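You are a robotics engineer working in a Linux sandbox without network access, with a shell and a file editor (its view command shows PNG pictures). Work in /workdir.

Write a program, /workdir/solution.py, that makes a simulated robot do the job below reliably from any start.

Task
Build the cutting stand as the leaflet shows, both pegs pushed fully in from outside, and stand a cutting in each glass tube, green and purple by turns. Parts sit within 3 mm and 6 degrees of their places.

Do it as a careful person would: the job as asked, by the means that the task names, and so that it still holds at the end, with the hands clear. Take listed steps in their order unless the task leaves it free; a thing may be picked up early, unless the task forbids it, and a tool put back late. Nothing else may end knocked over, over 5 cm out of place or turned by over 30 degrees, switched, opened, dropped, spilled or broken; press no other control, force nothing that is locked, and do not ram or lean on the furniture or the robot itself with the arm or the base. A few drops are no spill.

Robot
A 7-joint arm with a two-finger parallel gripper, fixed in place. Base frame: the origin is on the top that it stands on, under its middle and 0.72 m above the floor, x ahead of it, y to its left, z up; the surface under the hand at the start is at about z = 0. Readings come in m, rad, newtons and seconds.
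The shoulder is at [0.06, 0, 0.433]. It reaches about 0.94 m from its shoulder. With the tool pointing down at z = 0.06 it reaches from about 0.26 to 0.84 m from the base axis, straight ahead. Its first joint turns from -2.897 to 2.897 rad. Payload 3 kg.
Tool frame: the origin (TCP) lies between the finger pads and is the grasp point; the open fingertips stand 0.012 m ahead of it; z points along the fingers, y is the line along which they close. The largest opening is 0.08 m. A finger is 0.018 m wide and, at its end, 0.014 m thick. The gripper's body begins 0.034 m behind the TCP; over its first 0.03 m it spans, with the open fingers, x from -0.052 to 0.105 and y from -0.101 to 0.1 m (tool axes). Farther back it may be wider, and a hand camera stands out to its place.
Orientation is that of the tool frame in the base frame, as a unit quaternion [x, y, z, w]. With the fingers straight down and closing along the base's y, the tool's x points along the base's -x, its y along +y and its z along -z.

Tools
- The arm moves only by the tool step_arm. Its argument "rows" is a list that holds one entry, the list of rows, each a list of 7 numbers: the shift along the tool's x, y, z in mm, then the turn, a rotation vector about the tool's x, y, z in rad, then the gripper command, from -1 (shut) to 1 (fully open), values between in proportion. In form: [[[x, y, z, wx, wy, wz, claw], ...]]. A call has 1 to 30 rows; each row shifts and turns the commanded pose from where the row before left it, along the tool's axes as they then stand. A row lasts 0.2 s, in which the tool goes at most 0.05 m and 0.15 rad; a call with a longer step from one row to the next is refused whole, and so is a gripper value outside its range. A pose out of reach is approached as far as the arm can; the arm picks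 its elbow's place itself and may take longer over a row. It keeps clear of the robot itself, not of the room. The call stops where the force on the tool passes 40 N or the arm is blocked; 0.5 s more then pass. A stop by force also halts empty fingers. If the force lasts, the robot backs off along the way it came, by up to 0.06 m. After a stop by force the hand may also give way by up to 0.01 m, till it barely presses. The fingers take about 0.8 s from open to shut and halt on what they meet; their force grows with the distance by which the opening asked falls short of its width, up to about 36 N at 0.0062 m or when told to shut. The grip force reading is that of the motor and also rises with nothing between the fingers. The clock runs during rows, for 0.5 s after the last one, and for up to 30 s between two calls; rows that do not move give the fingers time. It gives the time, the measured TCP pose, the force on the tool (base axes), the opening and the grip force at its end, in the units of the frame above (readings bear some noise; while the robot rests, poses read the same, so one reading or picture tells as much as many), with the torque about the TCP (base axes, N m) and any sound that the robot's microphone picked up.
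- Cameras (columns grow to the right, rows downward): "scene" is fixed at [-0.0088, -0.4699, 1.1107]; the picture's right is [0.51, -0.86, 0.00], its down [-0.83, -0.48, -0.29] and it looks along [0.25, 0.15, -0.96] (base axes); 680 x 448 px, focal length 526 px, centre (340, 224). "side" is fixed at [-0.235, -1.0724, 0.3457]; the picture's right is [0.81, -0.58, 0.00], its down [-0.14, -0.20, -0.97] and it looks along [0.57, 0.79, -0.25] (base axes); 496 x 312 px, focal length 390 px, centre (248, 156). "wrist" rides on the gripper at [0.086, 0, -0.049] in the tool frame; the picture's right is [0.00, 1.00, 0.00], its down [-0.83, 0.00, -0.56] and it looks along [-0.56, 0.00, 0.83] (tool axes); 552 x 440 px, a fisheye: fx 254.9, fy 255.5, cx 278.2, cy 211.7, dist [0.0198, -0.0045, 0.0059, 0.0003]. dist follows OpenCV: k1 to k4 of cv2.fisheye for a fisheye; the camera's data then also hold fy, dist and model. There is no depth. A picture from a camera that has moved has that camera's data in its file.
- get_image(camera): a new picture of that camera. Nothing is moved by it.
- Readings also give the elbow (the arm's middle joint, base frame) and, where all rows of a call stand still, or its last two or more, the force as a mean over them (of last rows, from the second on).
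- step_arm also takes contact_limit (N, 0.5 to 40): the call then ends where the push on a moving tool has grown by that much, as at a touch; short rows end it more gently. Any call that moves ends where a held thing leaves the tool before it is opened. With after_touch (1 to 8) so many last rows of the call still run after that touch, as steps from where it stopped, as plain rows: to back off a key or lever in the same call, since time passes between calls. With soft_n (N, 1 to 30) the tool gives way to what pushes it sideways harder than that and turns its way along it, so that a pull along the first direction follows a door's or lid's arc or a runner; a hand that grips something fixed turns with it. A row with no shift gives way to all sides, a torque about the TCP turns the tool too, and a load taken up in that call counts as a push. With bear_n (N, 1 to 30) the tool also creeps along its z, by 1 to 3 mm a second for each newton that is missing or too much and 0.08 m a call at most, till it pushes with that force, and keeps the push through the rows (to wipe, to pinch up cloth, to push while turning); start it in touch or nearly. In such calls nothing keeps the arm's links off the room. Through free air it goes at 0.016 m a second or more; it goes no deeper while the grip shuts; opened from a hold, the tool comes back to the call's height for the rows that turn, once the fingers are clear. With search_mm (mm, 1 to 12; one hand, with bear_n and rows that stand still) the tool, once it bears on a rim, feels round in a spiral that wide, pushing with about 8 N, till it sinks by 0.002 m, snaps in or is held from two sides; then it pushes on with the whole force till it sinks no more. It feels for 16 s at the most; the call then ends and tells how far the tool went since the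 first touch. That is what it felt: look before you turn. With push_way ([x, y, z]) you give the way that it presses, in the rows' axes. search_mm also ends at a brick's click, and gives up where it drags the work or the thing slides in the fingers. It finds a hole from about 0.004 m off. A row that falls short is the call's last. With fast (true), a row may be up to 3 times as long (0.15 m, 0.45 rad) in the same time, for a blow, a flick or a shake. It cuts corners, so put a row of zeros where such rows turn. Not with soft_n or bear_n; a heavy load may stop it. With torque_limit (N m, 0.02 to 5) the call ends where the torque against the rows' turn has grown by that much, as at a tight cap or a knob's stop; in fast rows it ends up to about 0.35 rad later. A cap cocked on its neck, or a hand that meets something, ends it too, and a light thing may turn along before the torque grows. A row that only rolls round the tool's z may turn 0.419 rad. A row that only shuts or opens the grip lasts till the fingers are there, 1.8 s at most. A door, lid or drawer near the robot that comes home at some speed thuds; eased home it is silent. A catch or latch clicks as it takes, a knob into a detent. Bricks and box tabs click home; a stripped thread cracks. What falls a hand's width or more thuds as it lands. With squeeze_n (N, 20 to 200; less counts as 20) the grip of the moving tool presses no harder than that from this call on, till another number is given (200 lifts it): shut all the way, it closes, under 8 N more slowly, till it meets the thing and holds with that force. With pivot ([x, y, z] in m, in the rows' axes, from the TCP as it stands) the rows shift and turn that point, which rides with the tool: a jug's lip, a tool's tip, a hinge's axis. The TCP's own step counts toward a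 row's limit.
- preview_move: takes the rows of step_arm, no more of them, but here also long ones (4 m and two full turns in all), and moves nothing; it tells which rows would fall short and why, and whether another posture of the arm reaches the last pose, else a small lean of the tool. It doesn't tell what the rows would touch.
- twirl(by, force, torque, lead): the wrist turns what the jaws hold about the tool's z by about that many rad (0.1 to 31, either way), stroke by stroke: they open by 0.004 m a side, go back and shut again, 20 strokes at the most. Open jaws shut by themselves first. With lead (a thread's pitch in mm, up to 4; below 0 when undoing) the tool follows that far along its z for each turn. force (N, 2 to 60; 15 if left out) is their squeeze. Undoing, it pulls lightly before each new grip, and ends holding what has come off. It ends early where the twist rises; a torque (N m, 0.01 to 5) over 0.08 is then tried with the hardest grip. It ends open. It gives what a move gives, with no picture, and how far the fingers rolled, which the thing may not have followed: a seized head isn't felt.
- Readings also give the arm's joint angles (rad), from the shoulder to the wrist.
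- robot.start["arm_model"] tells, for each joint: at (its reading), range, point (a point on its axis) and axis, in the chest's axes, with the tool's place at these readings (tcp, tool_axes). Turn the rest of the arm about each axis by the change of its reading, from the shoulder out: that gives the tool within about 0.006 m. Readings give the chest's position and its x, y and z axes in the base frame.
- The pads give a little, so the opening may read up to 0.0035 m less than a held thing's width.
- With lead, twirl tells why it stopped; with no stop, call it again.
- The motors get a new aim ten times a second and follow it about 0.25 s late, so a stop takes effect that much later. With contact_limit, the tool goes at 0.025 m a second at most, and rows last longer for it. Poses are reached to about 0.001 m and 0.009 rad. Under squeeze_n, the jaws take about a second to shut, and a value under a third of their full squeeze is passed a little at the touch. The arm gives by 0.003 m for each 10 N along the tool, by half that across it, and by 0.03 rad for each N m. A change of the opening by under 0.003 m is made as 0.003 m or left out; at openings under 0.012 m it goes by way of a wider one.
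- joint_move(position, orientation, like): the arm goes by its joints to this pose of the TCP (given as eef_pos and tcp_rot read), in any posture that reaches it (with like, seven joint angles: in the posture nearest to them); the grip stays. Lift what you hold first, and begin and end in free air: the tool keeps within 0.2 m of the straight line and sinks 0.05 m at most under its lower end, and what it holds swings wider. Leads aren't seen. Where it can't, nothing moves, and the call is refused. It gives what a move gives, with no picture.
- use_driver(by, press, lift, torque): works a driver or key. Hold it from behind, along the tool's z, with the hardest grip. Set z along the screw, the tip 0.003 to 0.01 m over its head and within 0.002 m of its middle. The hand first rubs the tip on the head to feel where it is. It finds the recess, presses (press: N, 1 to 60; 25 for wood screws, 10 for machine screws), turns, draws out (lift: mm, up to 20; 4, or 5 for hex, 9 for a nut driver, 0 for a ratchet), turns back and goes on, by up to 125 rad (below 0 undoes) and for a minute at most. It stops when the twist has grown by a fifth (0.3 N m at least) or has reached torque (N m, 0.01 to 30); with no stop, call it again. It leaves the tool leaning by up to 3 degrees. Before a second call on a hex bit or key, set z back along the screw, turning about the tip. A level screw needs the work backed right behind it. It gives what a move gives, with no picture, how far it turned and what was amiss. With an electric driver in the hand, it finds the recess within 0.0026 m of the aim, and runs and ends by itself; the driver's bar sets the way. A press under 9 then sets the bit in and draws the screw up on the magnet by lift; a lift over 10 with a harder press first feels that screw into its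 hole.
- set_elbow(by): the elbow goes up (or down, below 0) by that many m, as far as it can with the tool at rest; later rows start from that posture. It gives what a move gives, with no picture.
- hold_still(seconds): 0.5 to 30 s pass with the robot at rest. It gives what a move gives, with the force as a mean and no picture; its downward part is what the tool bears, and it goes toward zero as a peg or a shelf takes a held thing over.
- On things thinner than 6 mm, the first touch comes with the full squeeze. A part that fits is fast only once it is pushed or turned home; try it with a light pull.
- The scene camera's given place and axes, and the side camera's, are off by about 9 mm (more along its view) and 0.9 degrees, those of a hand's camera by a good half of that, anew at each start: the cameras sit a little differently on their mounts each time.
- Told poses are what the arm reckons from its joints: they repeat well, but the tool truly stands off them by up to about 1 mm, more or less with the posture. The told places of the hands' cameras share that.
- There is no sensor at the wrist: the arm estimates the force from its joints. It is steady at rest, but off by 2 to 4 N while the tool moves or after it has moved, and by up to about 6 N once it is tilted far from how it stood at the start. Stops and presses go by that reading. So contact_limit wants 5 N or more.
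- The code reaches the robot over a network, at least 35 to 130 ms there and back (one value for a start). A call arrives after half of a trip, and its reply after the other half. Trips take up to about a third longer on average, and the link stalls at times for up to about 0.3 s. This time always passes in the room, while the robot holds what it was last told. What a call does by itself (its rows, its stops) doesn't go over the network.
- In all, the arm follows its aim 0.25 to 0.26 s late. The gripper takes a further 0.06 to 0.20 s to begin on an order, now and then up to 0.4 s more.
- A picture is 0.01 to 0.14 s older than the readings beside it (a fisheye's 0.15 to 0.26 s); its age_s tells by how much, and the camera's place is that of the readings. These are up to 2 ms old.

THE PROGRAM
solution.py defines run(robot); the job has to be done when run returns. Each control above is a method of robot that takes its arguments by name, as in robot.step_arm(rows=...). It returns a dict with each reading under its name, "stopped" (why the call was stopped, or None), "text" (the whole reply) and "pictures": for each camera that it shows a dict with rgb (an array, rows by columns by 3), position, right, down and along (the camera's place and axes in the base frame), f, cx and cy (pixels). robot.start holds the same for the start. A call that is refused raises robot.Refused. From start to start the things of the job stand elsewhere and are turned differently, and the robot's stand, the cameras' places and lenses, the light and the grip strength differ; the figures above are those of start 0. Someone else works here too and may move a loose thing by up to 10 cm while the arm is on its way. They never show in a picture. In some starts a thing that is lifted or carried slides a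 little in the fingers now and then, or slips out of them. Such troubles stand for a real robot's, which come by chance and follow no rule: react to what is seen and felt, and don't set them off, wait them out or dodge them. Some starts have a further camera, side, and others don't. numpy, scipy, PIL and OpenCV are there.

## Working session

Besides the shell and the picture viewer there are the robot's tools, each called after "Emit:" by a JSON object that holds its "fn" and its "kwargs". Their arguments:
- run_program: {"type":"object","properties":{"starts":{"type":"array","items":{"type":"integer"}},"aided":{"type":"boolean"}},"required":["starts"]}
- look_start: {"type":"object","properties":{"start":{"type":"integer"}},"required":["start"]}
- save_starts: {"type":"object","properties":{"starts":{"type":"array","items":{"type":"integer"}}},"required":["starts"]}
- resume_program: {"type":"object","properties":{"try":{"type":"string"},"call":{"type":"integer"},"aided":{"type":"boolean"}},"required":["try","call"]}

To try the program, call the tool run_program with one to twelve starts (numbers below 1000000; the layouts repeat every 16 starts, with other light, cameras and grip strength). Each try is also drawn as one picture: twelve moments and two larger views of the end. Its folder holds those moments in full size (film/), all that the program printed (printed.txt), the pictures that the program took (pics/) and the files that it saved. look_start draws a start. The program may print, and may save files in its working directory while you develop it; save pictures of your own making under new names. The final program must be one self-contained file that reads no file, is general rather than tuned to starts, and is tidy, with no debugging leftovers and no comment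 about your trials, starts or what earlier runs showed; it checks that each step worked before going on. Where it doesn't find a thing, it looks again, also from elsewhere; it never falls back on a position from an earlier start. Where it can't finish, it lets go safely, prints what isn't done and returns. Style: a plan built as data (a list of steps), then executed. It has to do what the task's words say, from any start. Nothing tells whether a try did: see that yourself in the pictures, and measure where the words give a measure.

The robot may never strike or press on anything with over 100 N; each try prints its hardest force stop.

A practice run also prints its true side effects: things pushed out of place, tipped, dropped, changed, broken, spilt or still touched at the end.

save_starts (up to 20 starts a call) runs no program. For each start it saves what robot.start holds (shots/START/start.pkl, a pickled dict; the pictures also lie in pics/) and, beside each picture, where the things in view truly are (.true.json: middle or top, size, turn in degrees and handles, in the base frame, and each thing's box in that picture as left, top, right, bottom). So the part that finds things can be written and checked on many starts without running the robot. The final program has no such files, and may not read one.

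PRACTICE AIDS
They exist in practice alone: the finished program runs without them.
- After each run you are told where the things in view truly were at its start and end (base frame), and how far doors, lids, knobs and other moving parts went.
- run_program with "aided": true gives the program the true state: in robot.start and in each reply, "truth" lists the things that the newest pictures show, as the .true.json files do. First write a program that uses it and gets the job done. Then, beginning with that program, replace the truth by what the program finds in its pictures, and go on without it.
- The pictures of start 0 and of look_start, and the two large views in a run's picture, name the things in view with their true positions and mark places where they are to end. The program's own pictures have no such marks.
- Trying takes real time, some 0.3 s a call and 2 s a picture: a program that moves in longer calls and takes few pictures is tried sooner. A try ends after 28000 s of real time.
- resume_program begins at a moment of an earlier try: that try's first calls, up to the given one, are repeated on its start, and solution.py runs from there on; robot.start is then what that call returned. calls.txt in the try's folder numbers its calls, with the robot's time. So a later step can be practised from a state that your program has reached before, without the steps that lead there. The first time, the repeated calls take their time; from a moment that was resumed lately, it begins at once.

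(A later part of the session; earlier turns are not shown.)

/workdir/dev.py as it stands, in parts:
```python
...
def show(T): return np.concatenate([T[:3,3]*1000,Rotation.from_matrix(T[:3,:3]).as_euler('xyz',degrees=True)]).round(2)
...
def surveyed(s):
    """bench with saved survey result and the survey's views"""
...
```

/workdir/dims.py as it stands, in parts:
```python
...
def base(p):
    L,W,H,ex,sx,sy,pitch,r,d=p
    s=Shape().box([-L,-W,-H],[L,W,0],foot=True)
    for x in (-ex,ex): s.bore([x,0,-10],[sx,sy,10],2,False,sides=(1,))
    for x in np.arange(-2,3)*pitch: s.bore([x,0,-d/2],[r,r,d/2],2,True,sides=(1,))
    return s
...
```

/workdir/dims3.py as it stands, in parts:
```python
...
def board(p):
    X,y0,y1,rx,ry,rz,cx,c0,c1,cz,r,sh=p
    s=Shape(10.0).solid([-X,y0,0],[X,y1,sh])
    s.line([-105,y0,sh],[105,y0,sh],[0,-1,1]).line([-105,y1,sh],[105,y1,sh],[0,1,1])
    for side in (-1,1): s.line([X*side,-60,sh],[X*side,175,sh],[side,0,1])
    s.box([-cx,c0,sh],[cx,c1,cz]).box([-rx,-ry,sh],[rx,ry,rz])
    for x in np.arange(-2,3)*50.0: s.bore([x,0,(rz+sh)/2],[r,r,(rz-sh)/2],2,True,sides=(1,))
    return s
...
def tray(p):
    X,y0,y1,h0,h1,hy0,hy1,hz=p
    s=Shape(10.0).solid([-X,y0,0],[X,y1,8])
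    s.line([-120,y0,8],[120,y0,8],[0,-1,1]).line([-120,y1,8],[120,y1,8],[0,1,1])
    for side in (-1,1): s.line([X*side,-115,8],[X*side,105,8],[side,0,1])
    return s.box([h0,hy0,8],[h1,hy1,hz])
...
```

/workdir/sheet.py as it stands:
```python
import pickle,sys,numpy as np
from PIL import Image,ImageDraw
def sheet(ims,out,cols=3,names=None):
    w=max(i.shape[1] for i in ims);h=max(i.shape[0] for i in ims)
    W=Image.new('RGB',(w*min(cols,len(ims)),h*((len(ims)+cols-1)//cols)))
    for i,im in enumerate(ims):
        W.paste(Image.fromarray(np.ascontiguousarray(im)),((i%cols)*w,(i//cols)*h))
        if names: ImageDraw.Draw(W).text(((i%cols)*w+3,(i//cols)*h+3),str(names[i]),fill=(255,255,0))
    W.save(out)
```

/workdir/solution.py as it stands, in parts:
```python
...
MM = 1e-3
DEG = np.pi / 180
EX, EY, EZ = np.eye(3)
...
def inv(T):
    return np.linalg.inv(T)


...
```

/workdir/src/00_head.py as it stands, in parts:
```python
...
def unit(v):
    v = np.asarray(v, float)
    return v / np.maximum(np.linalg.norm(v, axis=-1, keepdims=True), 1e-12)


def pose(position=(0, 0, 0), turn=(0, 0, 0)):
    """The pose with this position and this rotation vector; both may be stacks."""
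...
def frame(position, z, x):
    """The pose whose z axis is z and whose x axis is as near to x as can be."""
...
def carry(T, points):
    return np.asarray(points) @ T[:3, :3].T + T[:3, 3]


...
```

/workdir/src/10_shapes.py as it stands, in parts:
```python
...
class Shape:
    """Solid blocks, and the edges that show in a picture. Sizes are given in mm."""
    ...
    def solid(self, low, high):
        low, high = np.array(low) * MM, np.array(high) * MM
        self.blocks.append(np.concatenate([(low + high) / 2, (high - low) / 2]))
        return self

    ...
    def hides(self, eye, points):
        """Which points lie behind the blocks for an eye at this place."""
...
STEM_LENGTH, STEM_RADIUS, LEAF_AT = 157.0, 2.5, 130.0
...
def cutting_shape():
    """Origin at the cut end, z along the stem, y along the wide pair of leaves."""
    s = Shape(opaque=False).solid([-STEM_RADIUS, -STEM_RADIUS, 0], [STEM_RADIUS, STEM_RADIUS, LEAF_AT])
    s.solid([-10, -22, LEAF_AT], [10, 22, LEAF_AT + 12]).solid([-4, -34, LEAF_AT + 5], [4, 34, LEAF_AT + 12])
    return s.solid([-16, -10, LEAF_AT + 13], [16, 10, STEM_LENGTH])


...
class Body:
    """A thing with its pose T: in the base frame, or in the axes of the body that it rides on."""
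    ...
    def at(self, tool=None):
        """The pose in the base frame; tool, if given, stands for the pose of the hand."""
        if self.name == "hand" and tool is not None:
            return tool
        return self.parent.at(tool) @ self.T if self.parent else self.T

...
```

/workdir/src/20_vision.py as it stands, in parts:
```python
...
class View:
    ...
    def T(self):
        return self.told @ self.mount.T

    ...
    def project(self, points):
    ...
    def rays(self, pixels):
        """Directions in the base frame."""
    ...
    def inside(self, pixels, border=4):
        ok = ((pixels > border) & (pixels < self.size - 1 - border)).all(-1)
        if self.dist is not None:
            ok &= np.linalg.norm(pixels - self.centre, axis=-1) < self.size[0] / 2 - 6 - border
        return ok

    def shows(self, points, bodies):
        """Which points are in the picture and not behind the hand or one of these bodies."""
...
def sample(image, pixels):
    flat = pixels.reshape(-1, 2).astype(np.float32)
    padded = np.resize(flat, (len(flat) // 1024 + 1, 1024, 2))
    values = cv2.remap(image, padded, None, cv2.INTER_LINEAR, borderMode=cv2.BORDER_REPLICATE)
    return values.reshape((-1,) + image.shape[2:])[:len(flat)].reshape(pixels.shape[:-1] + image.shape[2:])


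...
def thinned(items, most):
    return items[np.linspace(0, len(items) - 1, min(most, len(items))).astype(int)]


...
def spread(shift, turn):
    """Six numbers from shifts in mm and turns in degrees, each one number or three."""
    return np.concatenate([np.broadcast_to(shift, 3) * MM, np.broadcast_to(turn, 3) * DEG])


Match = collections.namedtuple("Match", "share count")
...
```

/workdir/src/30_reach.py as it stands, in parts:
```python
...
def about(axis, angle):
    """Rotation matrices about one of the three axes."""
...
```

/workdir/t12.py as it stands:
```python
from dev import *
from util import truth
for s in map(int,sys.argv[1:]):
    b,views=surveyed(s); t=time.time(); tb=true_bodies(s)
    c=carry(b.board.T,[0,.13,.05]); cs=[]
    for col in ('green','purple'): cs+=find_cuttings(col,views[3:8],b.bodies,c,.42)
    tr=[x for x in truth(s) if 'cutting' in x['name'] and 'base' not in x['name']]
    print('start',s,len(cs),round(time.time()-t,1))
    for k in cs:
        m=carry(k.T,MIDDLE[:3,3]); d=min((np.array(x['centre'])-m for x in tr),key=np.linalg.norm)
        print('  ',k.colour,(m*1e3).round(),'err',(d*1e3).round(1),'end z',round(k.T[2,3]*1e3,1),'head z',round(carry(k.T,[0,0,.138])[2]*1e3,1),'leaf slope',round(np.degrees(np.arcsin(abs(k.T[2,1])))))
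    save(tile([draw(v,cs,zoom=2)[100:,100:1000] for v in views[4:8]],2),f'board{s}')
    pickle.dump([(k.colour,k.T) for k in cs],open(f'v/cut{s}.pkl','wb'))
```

View /workdir/v/tints.png

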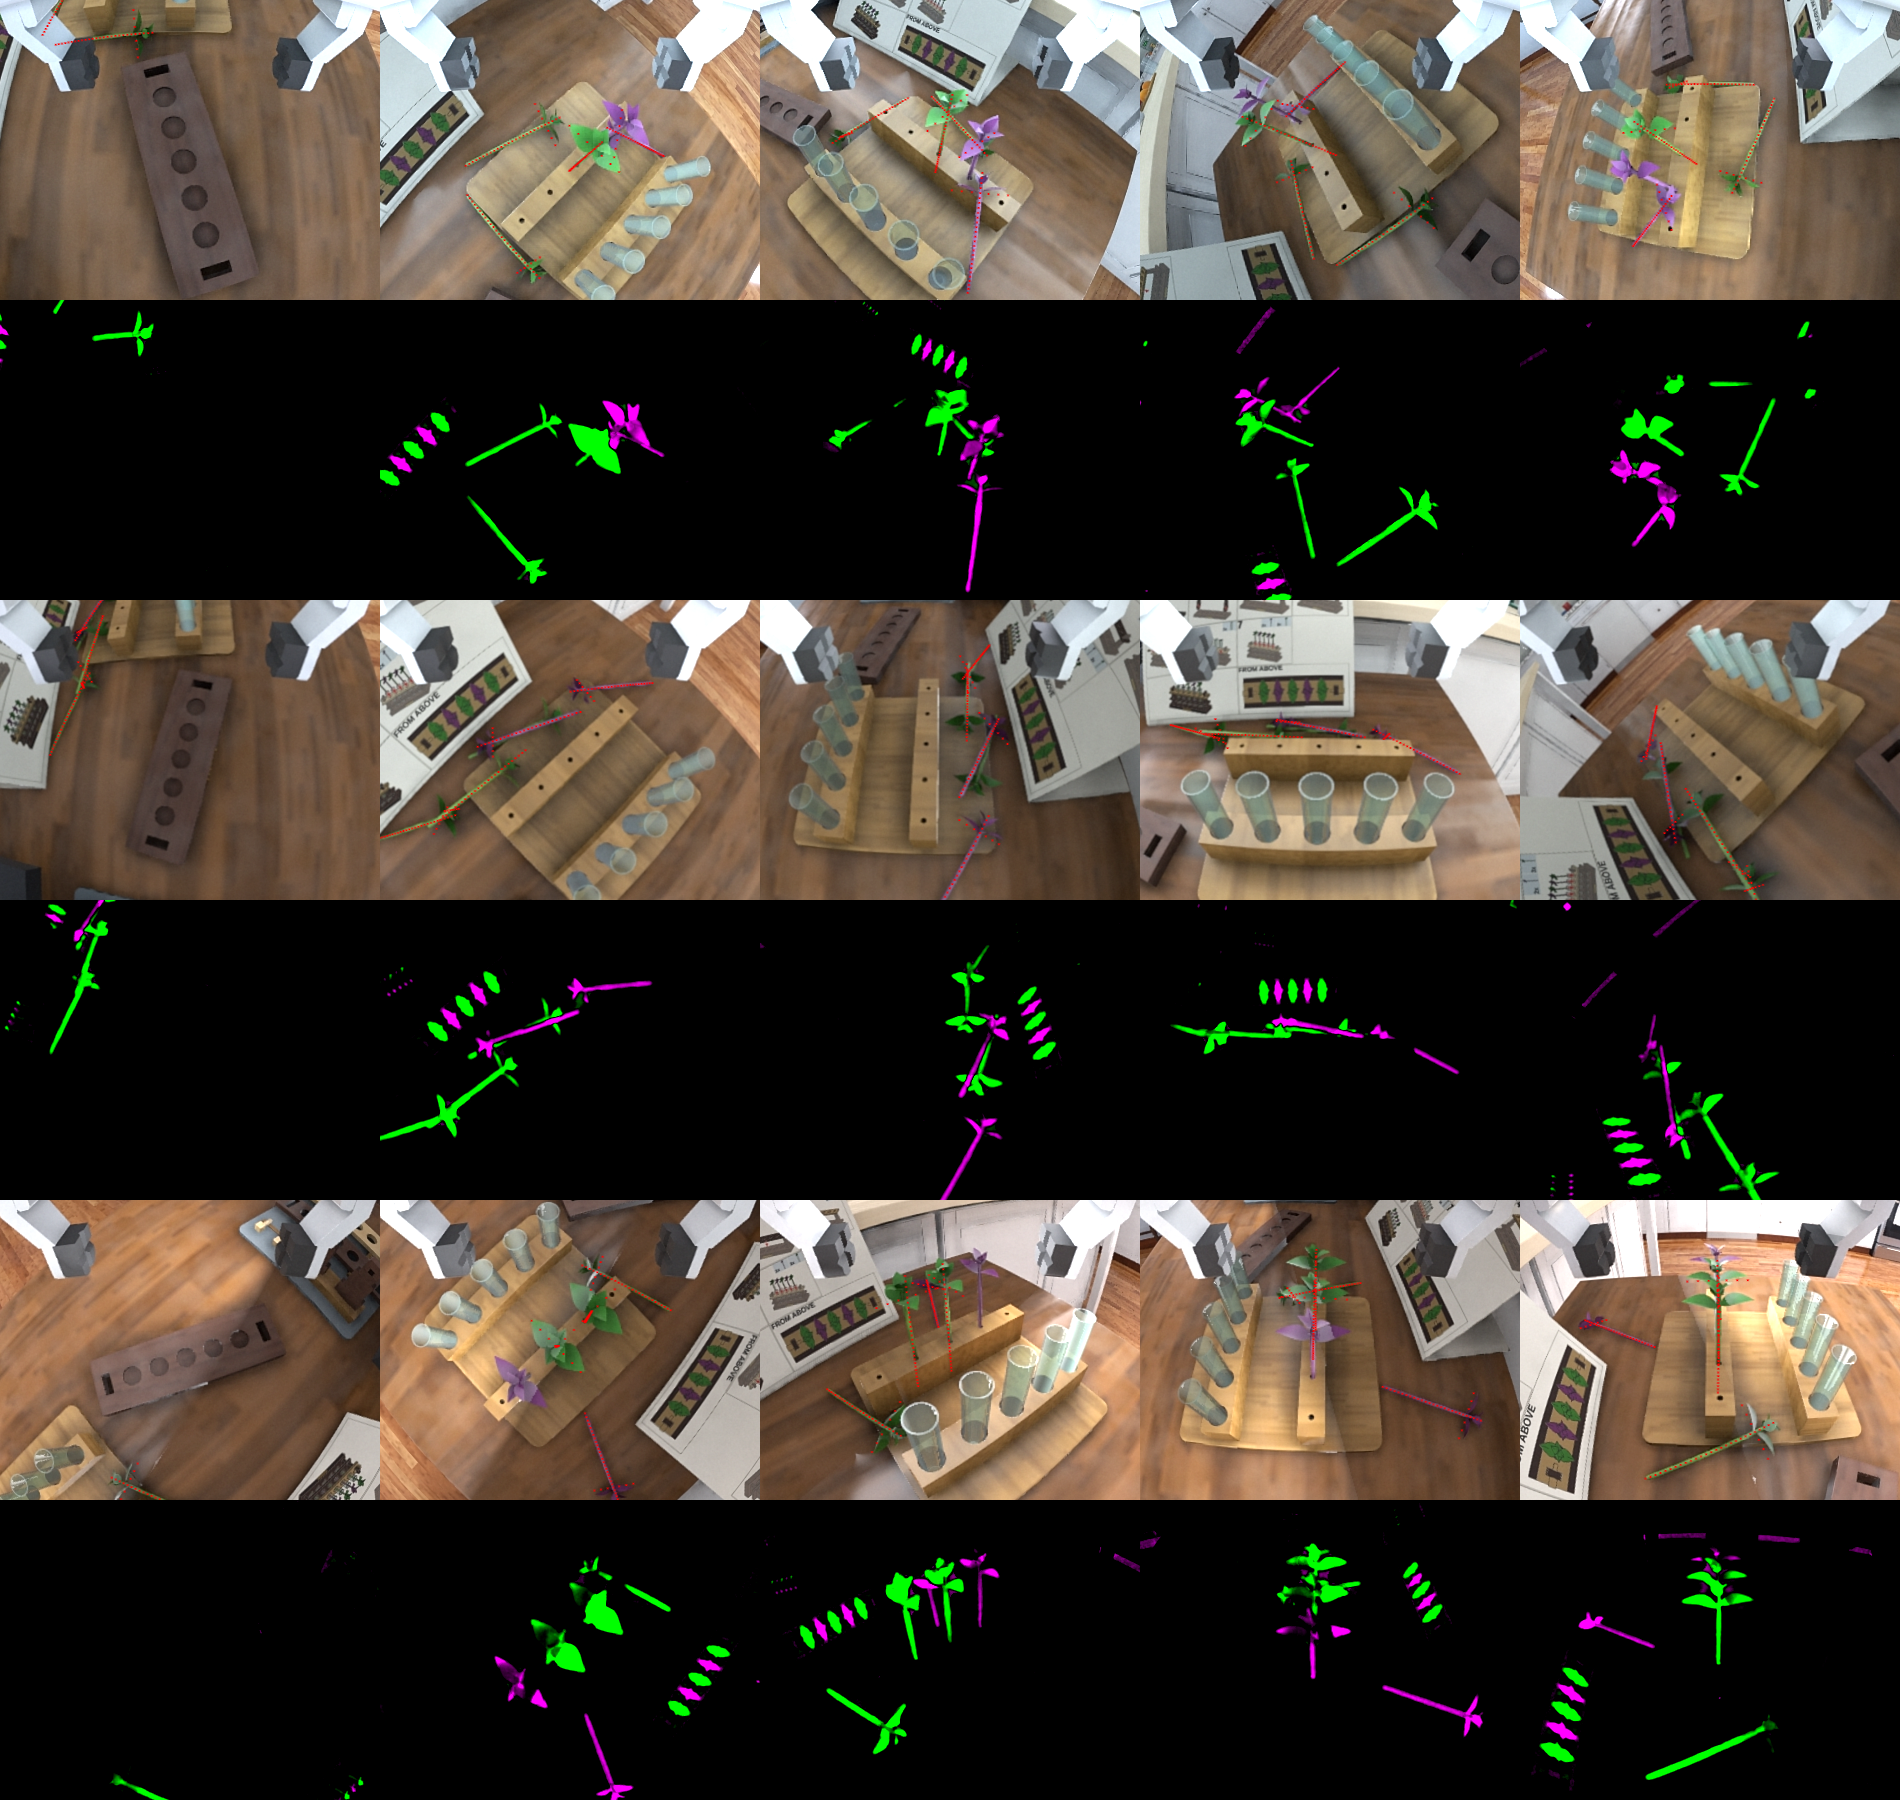

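```bash
cd /workdir && cat > src/25_plants.py <<'E'


# ---------------------------------------------------------------- cuttings in pictures

LEAVES = np.array([(0, 8, 134), (0, 14, 137), (0, 20, 139), (0, 26, 139), (0, 30, 139), (5, 14, 137), (-5, 14, 137),
                   (3, 22, 139), (-3, 22, 139), (6, -2, 146), (11, -3.5, 149), (0, 6, 153), (0, 0, 142), (0, 0, 150)]) * MM
LEAVES = np.concatenate([LEAVES, LEAVES * [-1, -1, 1]])
SPINE = np.outer(np.arange(1.5, 128, 4), EZ) * MM
BARE = np.array([(0, 0, -7), (0, 0, -4), (0, 0, -1.5), (0, 0, 166)]) * MM     # just past its two ends
HALO = Shape().solid([-6, -6, -4], [6, 6, 130]).solid([-15, -37, 125], [15, 37, 147]).solid([-19, -16, 140], [19, 16, 163])
PRINTED_PLANTS = Shape().solid([25, -1, 22], [178, 1, 70])
MIDDLE = pose(STEM_LENGTH / 2 * MM * EZ)
OTHER = {"green": "purple", "purple": "green"}


def broad(image, size):
    """The image without its bright features narrower than this."""
    return cv2.morphologyEx(image, cv2.MORPH_OPEN, cv2.getStructuringElement(cv2.MORPH_ELLIPSE, (size | 1, size | 1)))


@functools.lru_cache(32)
def tint(view, colour):
    """How green or how purple each pixel is, from 0 to 1."""
    red, green, blue = cv2.split(cv2.GaussianBlur(view.rgb, (0, 0), 0.6) + 8)
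    sign, most = (1, 0.12) if colour == "green" else (-1, 0.05)
    lead = sign * (3 * green - 1.5 * (red + blue)) / (red + green + blue)
    return np.clip((lead - broad(cv2.medianBlur(lead, 5), 15).clip(-0.06, most) - 0.07) / 0.2, 0, 1)


def tinted(view, colour, points, bodies):
    """Which points show in this colour, and which show at all: plants of the other colour hide them too."""
    pixels = view.project(points)
    hit = sample(cv2.dilate(tint(view, colour), np.ones((3, 3), np.uint8)), pixels) > 0.4
    shown = view.shows(points, bodies) & (hit | (sample(tint(view, OTHER[colour]), pixels) < 0.3))
    return hit & shown, shown


def likeness(cutting, changes, views):
    """How much the views show of a cutting after each of these changes of its pose, summed over its points."""
    total = np.zeros(len(changes))
    for view in views:
        poses, image = cutting.at(view.tool) @ changes, tint(view, cutting.colour)
        spine, leaves, bare = (points @ poses[:, :3, :3].transpose(0, 2, 1) + poses[:, None, :3, 3]
                               for points in (SPINE, LEAVES, BARE))
        side = STEM_RADIUS * MM * unit(np.cross(poses[:, None, :3, 2], spine - view.eye))
        marks = [(leaves, 0.8), (bare, -0.7)] + [(spine + k * side, weight) for k, weight in
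                                                 ((-2.1, -0.25), (-0.45, 0.5), (0.45, 0.5), (2.1, -0.25))]
        for points, weight in marks:
            pixels = view.project(points)
            total += weight * (sample(image, pixels) * view.inside(pixels, 0)).sum(1)
    return total


def fit_cutting(cutting, views, bodies, wide, about=MIDDLE):
    """Moves a cutting to where the views show it; wide tells how far off it may be, in the axes of about."""
    draw = np.random.default_rng(0)
    mean, scatter = np.zeros(6), np.diag(wide)
    for _ in range(14):
        tries = mean + draw.normal(size=(140, 6)) @ scatter.T
        changes = about @ pose(tries[:, :3], tries[:, 3:]) @ inv(about)
        best = tries[np.argsort(0.15 * ((tries / wide) ** 2).sum(1) - likeness(cutting, changes, views))[:20]]
        scatter = np.linalg.cholesky(0.7 * (best - mean).T @ (best - mean) / len(best) + 0.3 * scatter @ scatter.T)
        mean = best.mean(0)
    cutting.T = cutting.T @ about @ pose(mean[:3], mean[3:]) @ inv(about)
    points = np.concatenate([SPINE, LEAVES[::2]])
    hits, shown = np.sum([tinted(v, cutting.colour, carry(cutting.at(v.tool), points), bodies) for v in views], (0, 2))
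    return Match(hits / max(shown, 1), int(shown))


def stem_points(colour, views, bodies, centre, reach):
    """Points within reach of a centre where the views agree on a thin thing of this colour, and which views do."""
    points, stems = [], []
    page = inv(next(body for body in bodies if body.name == "leaflet").T)
    for view in views:
        distance, image = np.linalg.norm(centre - view.eye), tint(view, colour)
        thin = image - broad(image, int(3 + 3 * STEM_RADIUS * MM * view.focal[0] / max(distance - 0.08, 0.06)))
        pixels = np.argwhere(thin > 0.2)[:, ::-1]
        printed = PRINTED_PLANTS.hides(carry(page, view.eye), carry(page, view.eye + 2 * view.rays(pixels)))
        thin[tuple(pixels[printed].T[::-1])] = 0
        stems.append(cv2.dilate(thin, np.ones((2, 2), np.uint8)))
        pixels = np.argwhere(thin > 0.45)[:, ::-1]
        pixels = thinned(pixels[view.inside(pixels)], 2500)
        along = np.arange(max(distance - reach, 0.05), distance + reach, 0.003)
        cloud = (view.eye + view.rays(pixels)[:, None] * along[:, None]).reshape(-1, 3)
        points.append(cloud[(np.abs(cloud[:, 2] - 0.09) < 0.092) & (np.linalg.norm(cloud - centre, axis=1) < reach)])
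    points = np.unique(np.round(np.concatenate(points) / 0.002), axis=0) * 0.002
    hits = np.array([sample(thin, view.project(points)) > 0.35 for view, thin in zip(views, stems)])
    points, hits = points[hits.sum(0) >= 2], hits[:, hits.sum(0) >= 2]
    coloured, shown = np.stack([tinted(view, colour, points, bodies) for view in views], 1)
    likely = ((hits & shown).sum(0) >= 2) & (coloured.sum(0) >= 0.74 * shown.sum(0))
    return points[likely], (hits & shown)[:, likely].T


def stem_through(points, votes):
    """A pose whose z axis runs along the best straight row among the points, with its origin in the row's middle."""
    a, b = points[np.random.default_rng(len(points)).choice(len(points), (2, 6000), p=votes ** 3 / sum(votes ** 3))]
    apart = np.abs(np.linalg.norm(b - a, axis=1) - 0.085) < 0.055
    points, votes = thinned(points, 3000), thinned(votes, 3000)
    most, best = 24, None
    for start, end in zip(a[apart][:700], b[apart]):
        offsets = points - (start + end) / 2
        along = offsets @ unit(end - start)
        near = ((offsets ** 2).sum(1) - along ** 2 < 0.0025 ** 2) & (np.abs(along) < 0.1)
        filled = np.zeros(41)
        np.maximum.at(filled, np.round(along[near] / 0.005).astype(int) + 20, votes[near])
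        if filled.sum() > most:
            most, best = filled.sum(), points[near]
    if best is None:
        return None
    axes = np.linalg.svd(best - best.mean(0), full_matrices=False)[2]
    return frame(best.mean(0) + axes[0] * np.percentile((best - best.mean(0)) @ axes[0], [0, 100]).mean(), axes[0], axes[1])


def find_cuttings(colour, views, bodies, centre, reach, likely=()):
    """The cuttings of a colour that the views show near a centre; likely are poses to try first."""
    (points, hits), found, likely = stem_points(colour, views, bodies, centre, reach), [], list(likely)
    rolls = pose(turn=np.outer(np.arange(0, 180, 20) * DEG, EZ))
    slides = np.concatenate([pose(turn=flip * np.pi * EX) @ pose(shift * MM * EZ) @ inv(MIDDLE) @ rolls
                             for flip in (0, 1) for shift in range(-52, 53, 4)])
    for _ in range(len(likely) + 8):
        if likely:
            line, ways = likely.pop(0), [rolls]
        else:
            line = stem_through(points, hits.sum(1)) if len(points) > 10 else None
            ways = [slides, np.concatenate([pose(shift * MM * EZ) @ rolls for shift in range(-16, 17, 2)])]
            if line is None:
                break
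        cutting = Body(f"{colour} cutting", cutting_shape(), line, kind="cutting")
        cutting.colour = colour
        for changes in ways:
            cutting.T = cutting.T @ changes[likeness(cutting, changes, views).argmax()]
            match = fit_cutting(cutting, views, bodies, spread([1.2, 1.2, 2], [1.5, 1.5, 10]))
        own = np.linalg.norm(carry(inv(cutting.T), points)[:, :2], axis=1) < 0.003
        if match.share > 0.78 and match.count > 40 and own.sum() > 10:
            found.append(cutting)
            back = inv(cutting.T)
            for index, view in enumerate(views):
                hits[:, index] &= ~HALO.hides(carry(back, view.eye), carry(back, 3 * points - 2 * view.eye))
        left = (hits.sum(1) >= 2) & (np.linalg.norm(carry(inv(line), points)[:, :2], axis=1) > 0.004)
        points, hits = points[left], hits[left]
        print("   ", colour, len(points), match, own.sum(), (carry(cutting.T, MIDDLE[:3, 3]) * 1e3).round(), cutting in found)
    return found
E
sed -i 's/b.bodies,c,.42)/b.bodies,c,.42,[b.board.T@spot(x,115,8) for x in RACK_HOLES])/' t12.py
(python t12.py 0 1 2 3 4 5 6 7 > /tmp/a.txt 2>&1 &  python t12.py 8 9 10 11 12 13 14 15 > /tmp/b.txt 2>&1; wait); cat /tmp/a.txt /tmp/b.txt | sed 's/Match(share=np.float64(\(....\)[0-9]*), count=/\1 /' | grep -v 'err ' | grep -v ' 0\.[0-5].* False'
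```

```text
    green 7393 0.95 145) 316 [ 332. -440.   88.] True
    green 2633 0.97 138) 305 [ 332. -490.   88.] True
    green 0 0.97 136) 290 [ 332. -540.   88.] True
    green 0 Match(share=np.float64(0.0), count=131) 0 [ 330. -640.   86.] False
    purple 9003 Match(share=np.float64(0.0), count=41) 0 [ 330. -439.   88.] False
    purple 9003 Match(share=np.float64(0.0), count=34) 0 [ 330. -540.   87.] False
    purple 4442 0.94 181) 542 [ 434. -568.   13.] True
    purple 0 0.87 172) 508 [ 238. -696.    9.] True
start 0 5 6.3
    green 10778 0.98 170) 366 [642. 334.  85.] True
    green 4632 0.98 218) 547 [544. 286.   7.] True
    green 0 0.91 216) 535 [726. 354.  15.] True
    purple 3715 0.99 223) 487 [698. 424.  54.] True
    purple 0 0.96 219) 326 [653. 488.  10.] True
start 1 5 10.3
    green 7822 0.97 138) 391 [ 333. -616.   87.] True
    green 4769 0.96 132) 372 [ 330. -666.   86.] True
    green 0 0.97 202) 496 [ 308. -547.   13.] True
    purple 7435 Match(share=np.float64(0.0), count=35) 0 [ 328. -666.   86.] False
    purple 4288 0.86 193) 482 [ 279. -741.   12.] True
    purple 0 0.93 164) 507 [ 384. -794.   12.] True
start 2 5 8.9
    green 8681 0.98 182) 537 [ 71. 760.  10.] True
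    green 5003 0.89 191) 502 [210. 496.  12.] True
    green 311 0.92 185) 461 [195. 625.  52.] True
    green 128 Match(share=np.float64(0.2), count=30) 0 [ 45. 438.  78.] False
    purple 6088 0.94 122) 307 [218. 692.  86.] True
    purple 164 0.98 184) 523 [140. 831.   9.] True
start 3 5 11.7
    green 4407 0.98 151) 359 [223. 641.  86.] True
    green 2580 0.99 144) 167 [219. 689.  86.] True
    green 160 0.93 230) 335 [227. 624.  73.] True
    purple 6725 Match(share=np.float64(0.0), count=20) 0 [220. 689.  87.] False
    purple 4367 0.91 122) 279 [219. 788.  85.] True
    purple 0 0.91 194) 500 [138. 747.  12.] True
start 4 5 7.8
    green 18764 Match(share=np.float64(0.0), count=39) 0 [ 840. -221.   86.] False
    green 13236 0.93 217) 550 [ 591. -232.   14.] True
    green 6595 0.99 212) 481 [ 640. -136.   13.] True
    green 0 Match(share=np.float64(1.0), count=183) 534 [ 774. -123.   12.] True
    purple 4638 Match(share=np.float64(0.2), count=130) 0 [ 743. -222.   82.] False
    purple 1005 0.96 132) 286 [ 790. -220.   85.] True
    purple 0 0.95 131) 193 [ 838. -219.   86.] True
start 5 5 10.6
    green 13878 0.99 136) 320 [220. 700.  87.] True
    green 8550 0.99 215) 504 [192. 564.  13.] True
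    green 212 Match(share=np.float64(1.0), count=164) 549 [ 72. 670.  13.] True
    purple 4316 0.86 206) 533 [271. 782.  13.] True
    purple 90 0.96 166) 527 [132. 832.   8.] True
start 6 5 12.8
    green 13308 0.95 141) 338 [ 206. -273.   87.] True
    green 6469 0.99 212) 553 [ 306. -313.   13.] True
    green 0 0.99 202) 562 [ 360. -254.   14.] True
    purple 2269 0.98 130) 348 [ 171. -307.   87.] True
    purple 0 0.79 202) 321 [ 100. -328.   13.] True
start 7 5 10.7
    green 13406 0.99 200) 558 [ 314. -284.   10.] True
    green 4773 0.98 192) 455 [ 448. -416.   14.] True
    green 0 0.95 181) 414 [ 463. -345.   60.] True
    purple 3643 0.92 132) 350 [ 331. -490.   86.] True
    purple 8 0.93 152) 517 [ 362. -583.   11.] True
start 8 5 9.2
    green 10194 0.98 136) 231 [219. 690.  88.] True
    green 10194 Match(share=np.float64(0.0), count=113) 0 [221. 790.  87.] False
    green 5310 0.99 183) 503 [220. 553.  12.] True
    green 167 0.94 173) 542 [133. 660.  13.] True
    purple 6512 Match(share=np.float64(0.0), count=123) 0 [221. 590.  87.] False
    purple 6512 Match(share=np.float64(0.0), count=127) 0 [221. 640.  87.] False
    purple 2370 0.95 124) 272 [222. 738.  87.] True
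    purple 17 0.94 179) 472 [268. 791.  39.] True
start 9 5 7.5
    green 7172 Match(share=np.float64(1.0), count=143) 316 [ 698. -221.   87.] True
    green 6072 Match(share=np.float64(1.0), count=137) 68 [ 748. -220.   86.] True
    green 17 Match(share=np.float64(1.0), count=209) 429 [ 609. -166.   14.] True
    purple 3082 0.98 182) 544 [ 788. -115.   10.] True
    purple 0 0.80 165) 465 [ 885. -227.   12.] True
start 10 5 8.2
    green 9465 0.97 153) 174 [219. 587.  87.] True
    green 7970 0.97 147) 77 [218. 637.  86.] True
    green 30 0.98 201) 483 [123. 747.  13.] True
    purple 3356 0.93 132) 336 [214. 736.  86.] True
    purple 0 0.94 168) 513 [292. 770.  13.] True
start 11 5 6.8
    green 19171 Match(share=np.float64(0.0), count=135) 0 [220. 740.  86.] False
    green 19171 Match(share=np.float64(0.0), count=126) 0 [220. 789.  86.] False
    green 7576 0.91 229) 549 [157. 572.  23.] True
    green 5222 0.97 217) 326 [129. 462.  10.] True
    green 1219 0.81 180) 333 [132. 668.  13.] True
    green 987 0.62 151) 145 [125. 630.  34.] False
    green 752 0.62 153) 125 [125. 630.  35.] False
    green 16 0.80 76) 52 [219. 616.   8.] True
    purple 4207 0.96 226) 541 [144. 684.  29.] True
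    purple 0 0.94 191) 521 [178. 842.  13.] True
start 12 6 12.9
    green 22108 Match(share=np.float64(0.0), count=130) 0 [220. 791.  86.] False
    green 16402 0.95 214) 546 [242. 574.  13.] True
    green 7108 0.98 196) 547 [132. 607.  13.] True
    green 82 Match(share=np.float64(1.0), count=192) 545 [159. 519.  13.] True
    purple 4563 0.98 206) 552 [128. 760.  12.] True
    purple 31 0.91 160) 512 [229. 820.  12.] True
start 13 5 11.3
    green 7621 0.96 154) 313 [219. 640.  87.] True
    green 6433 0.89 127) 112 [219. 689.  87.] True
    green 172 0.82 215) 517 [212. 549.  13.] True
    purple 7729 0.83 115) 205 [219. 739.  87.] True
    purple 114 0.99 183) 544 [ 50. 759.   8.] True
start 14 5 9.7
    green 13041 0.98 222) 547 [ 442. -683.   14.] True
    green 6787 0.99 230) 525 [ 463. -596.   15.] True
    green 7 Match(share=np.float64(1.0), count=201) 489 [ 370. -472.   14.] True
    purple 8575 Match(share=np.float64(0.3), count=170) 0 [ 329. -645.   92.] False
    purple 5548 0.96 165) 367 [ 331. -688.   87.] True
    purple 0 0.96 192) 543 [ 395. -770.   12.] True
start 15 5 12.8
```

```bash
cd /workdir && for d in runs/007_*; do echo $d $(stat -c '%y' $d/rec.pkl | cut -c12-19) $(stat -c '%y' $d/film.png | cut -c12-19); done; cat runs/007_start9/calls.txt | cut -c1-220; python - <<'E'
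from dev import *
for s in range(16):
    b,_=surveyed(s); print(s,'base',show(b.base.T)[[0,1,5]],'tray',show(b.tray.T)[[0,1,5]],'board',show(b.board.T)[[0,1,5]],'leaf',show(inv(b.board.T)@b.leaflet.T)[[0,1,5]])
E
```

```text
runs/007_start10 13:42:44 00:00:00
runs/007_start11 13:42:30 00:00:00
runs/007_start12 13:42:45 00:00:00
runs/007_start13 13:42:45 00:00:00
runs/007_start14 13:42:22 00:00:00
runs/007_start15 13:42:24 00:00:00
runs/007_start9 13:42:29 00:00:00
1 1.6 s step_arm
2 4.6 s joint_move
3 5.3 s step_arm
4 5.4 s get_image
5 5.4 s get_image
6 19.7 s joint_move
7 21.2 s step_arm
8 21.2 s get_image
9 26.4 s joint_move
10 27.1 s step_arm
11 27.2 s get_image
12 30.1 s joint_move
13 30.9 s step_arm
14 30.9 s get_image
15 34.3 s joint_move
16 35.1 s step_arm
17 35.1 s get_image
18 40.8 s joint_move
19 41.5 s step_arm
20 41.6 s get_image
21 47.0 s joint_move
22 47.7 s step_arm
23 47.8 s get_image
24 53.3 s joint_move
25 54.1 s step_arm
26 54.1 s get_image
27 56.2 s get_image
0 base [ 212.43 -215.13  -61.  ] tray [297.43 136.53  -0.16] board [ 215.47 -539.4   -89.98] leaf [-304.44  223.1    -0.58]
1 base [ 555.63   71.86 -129.67] tray [ 261.21 -147.63  121.78] board [759.92 287.44  45.01] leaf [-315.53  227.87    0.03]
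2 base [ 240.64 -280.48  -88.57] tray [276.22  28.53   2.17] board [ 213.81 -659.46  -93.36] leaf [-303.49  219.06    0.97]
3 base [349.51 313.58 -95.39] tray [ 308.55   -1.84 -179.31] board [334.51 640.11  90.03] leaf [-54.38 253.96   3.57]
4 base [333.39 338.79 -80.28] tray [ 271.55   10.5  -178.3 ] board [335.37 688.76  89.95] leaf [-195.89  262.23    6.17]
5 base [ 408.87 -315.62  178.8 ] tray [  97.96 -280.4    90.95] board [ 739.38 -335.13   -0.03] leaf [-356.26  240.98    1.44]
6 base [313.97 352.58 -98.22] tray [ 286.49   16.95 -176.47] board [336.5  702.44  91.25] leaf [-262.29  241.71    0.51]
7 base [ 346.76   53.5  -139.29] tray [621.21 263.79 -47.25] board [ 123.62 -190.16 -134.94] leaf [-363.4   215.24    2.93]
8 base [ 221.07 -107.96 -103.11] tray [262.18 206.34   3.65] board [ 215.4  -439.72  -90.05] leaf [-299.44  243.57    0.02]
9 base [339.17 367.41 106.1 ] tray [ 290.54   53.36 -176.32] board [335.5  689.82  90.04] leaf [-242.26  254.03    3.15]
10 base [ 398.74 -341.25    3.64] tray [ 104.78 -269.89   90.11] board [ 752.96 -335.55    2.31] leaf [-313.63  255.29   -1.02]
11 base [319.26 380.78  85.86] tray [274.94  44.09 174.64] board [332.46 690.71  92.16] leaf [-229.21  252.16    1.71]
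12 base [327.18 377.45  76.12] tray [294.6   34.67 175.42] board [334.65 689.34  90.03] leaf [-149.39  246.76    2.53]
13 base [341.4  350.71  89.63] tray [ 283.78   26.86 -177.26] board [335.41 690.84  89.95] leaf [-172.05  245.45    4.17]
14 base [336.87 389.51  65.59] tray [303.41  33.65 174.7 ] board [334.86 690.4   90.01] leaf [-214.14  254.41    7.1 ]
15 base [ 212.68 -322.7   -74.52] tray [268.56  24.46  -0.69] board [ 214.98 -638.22  -90.03] leaf [-323.23  231.72   -0.33]
```

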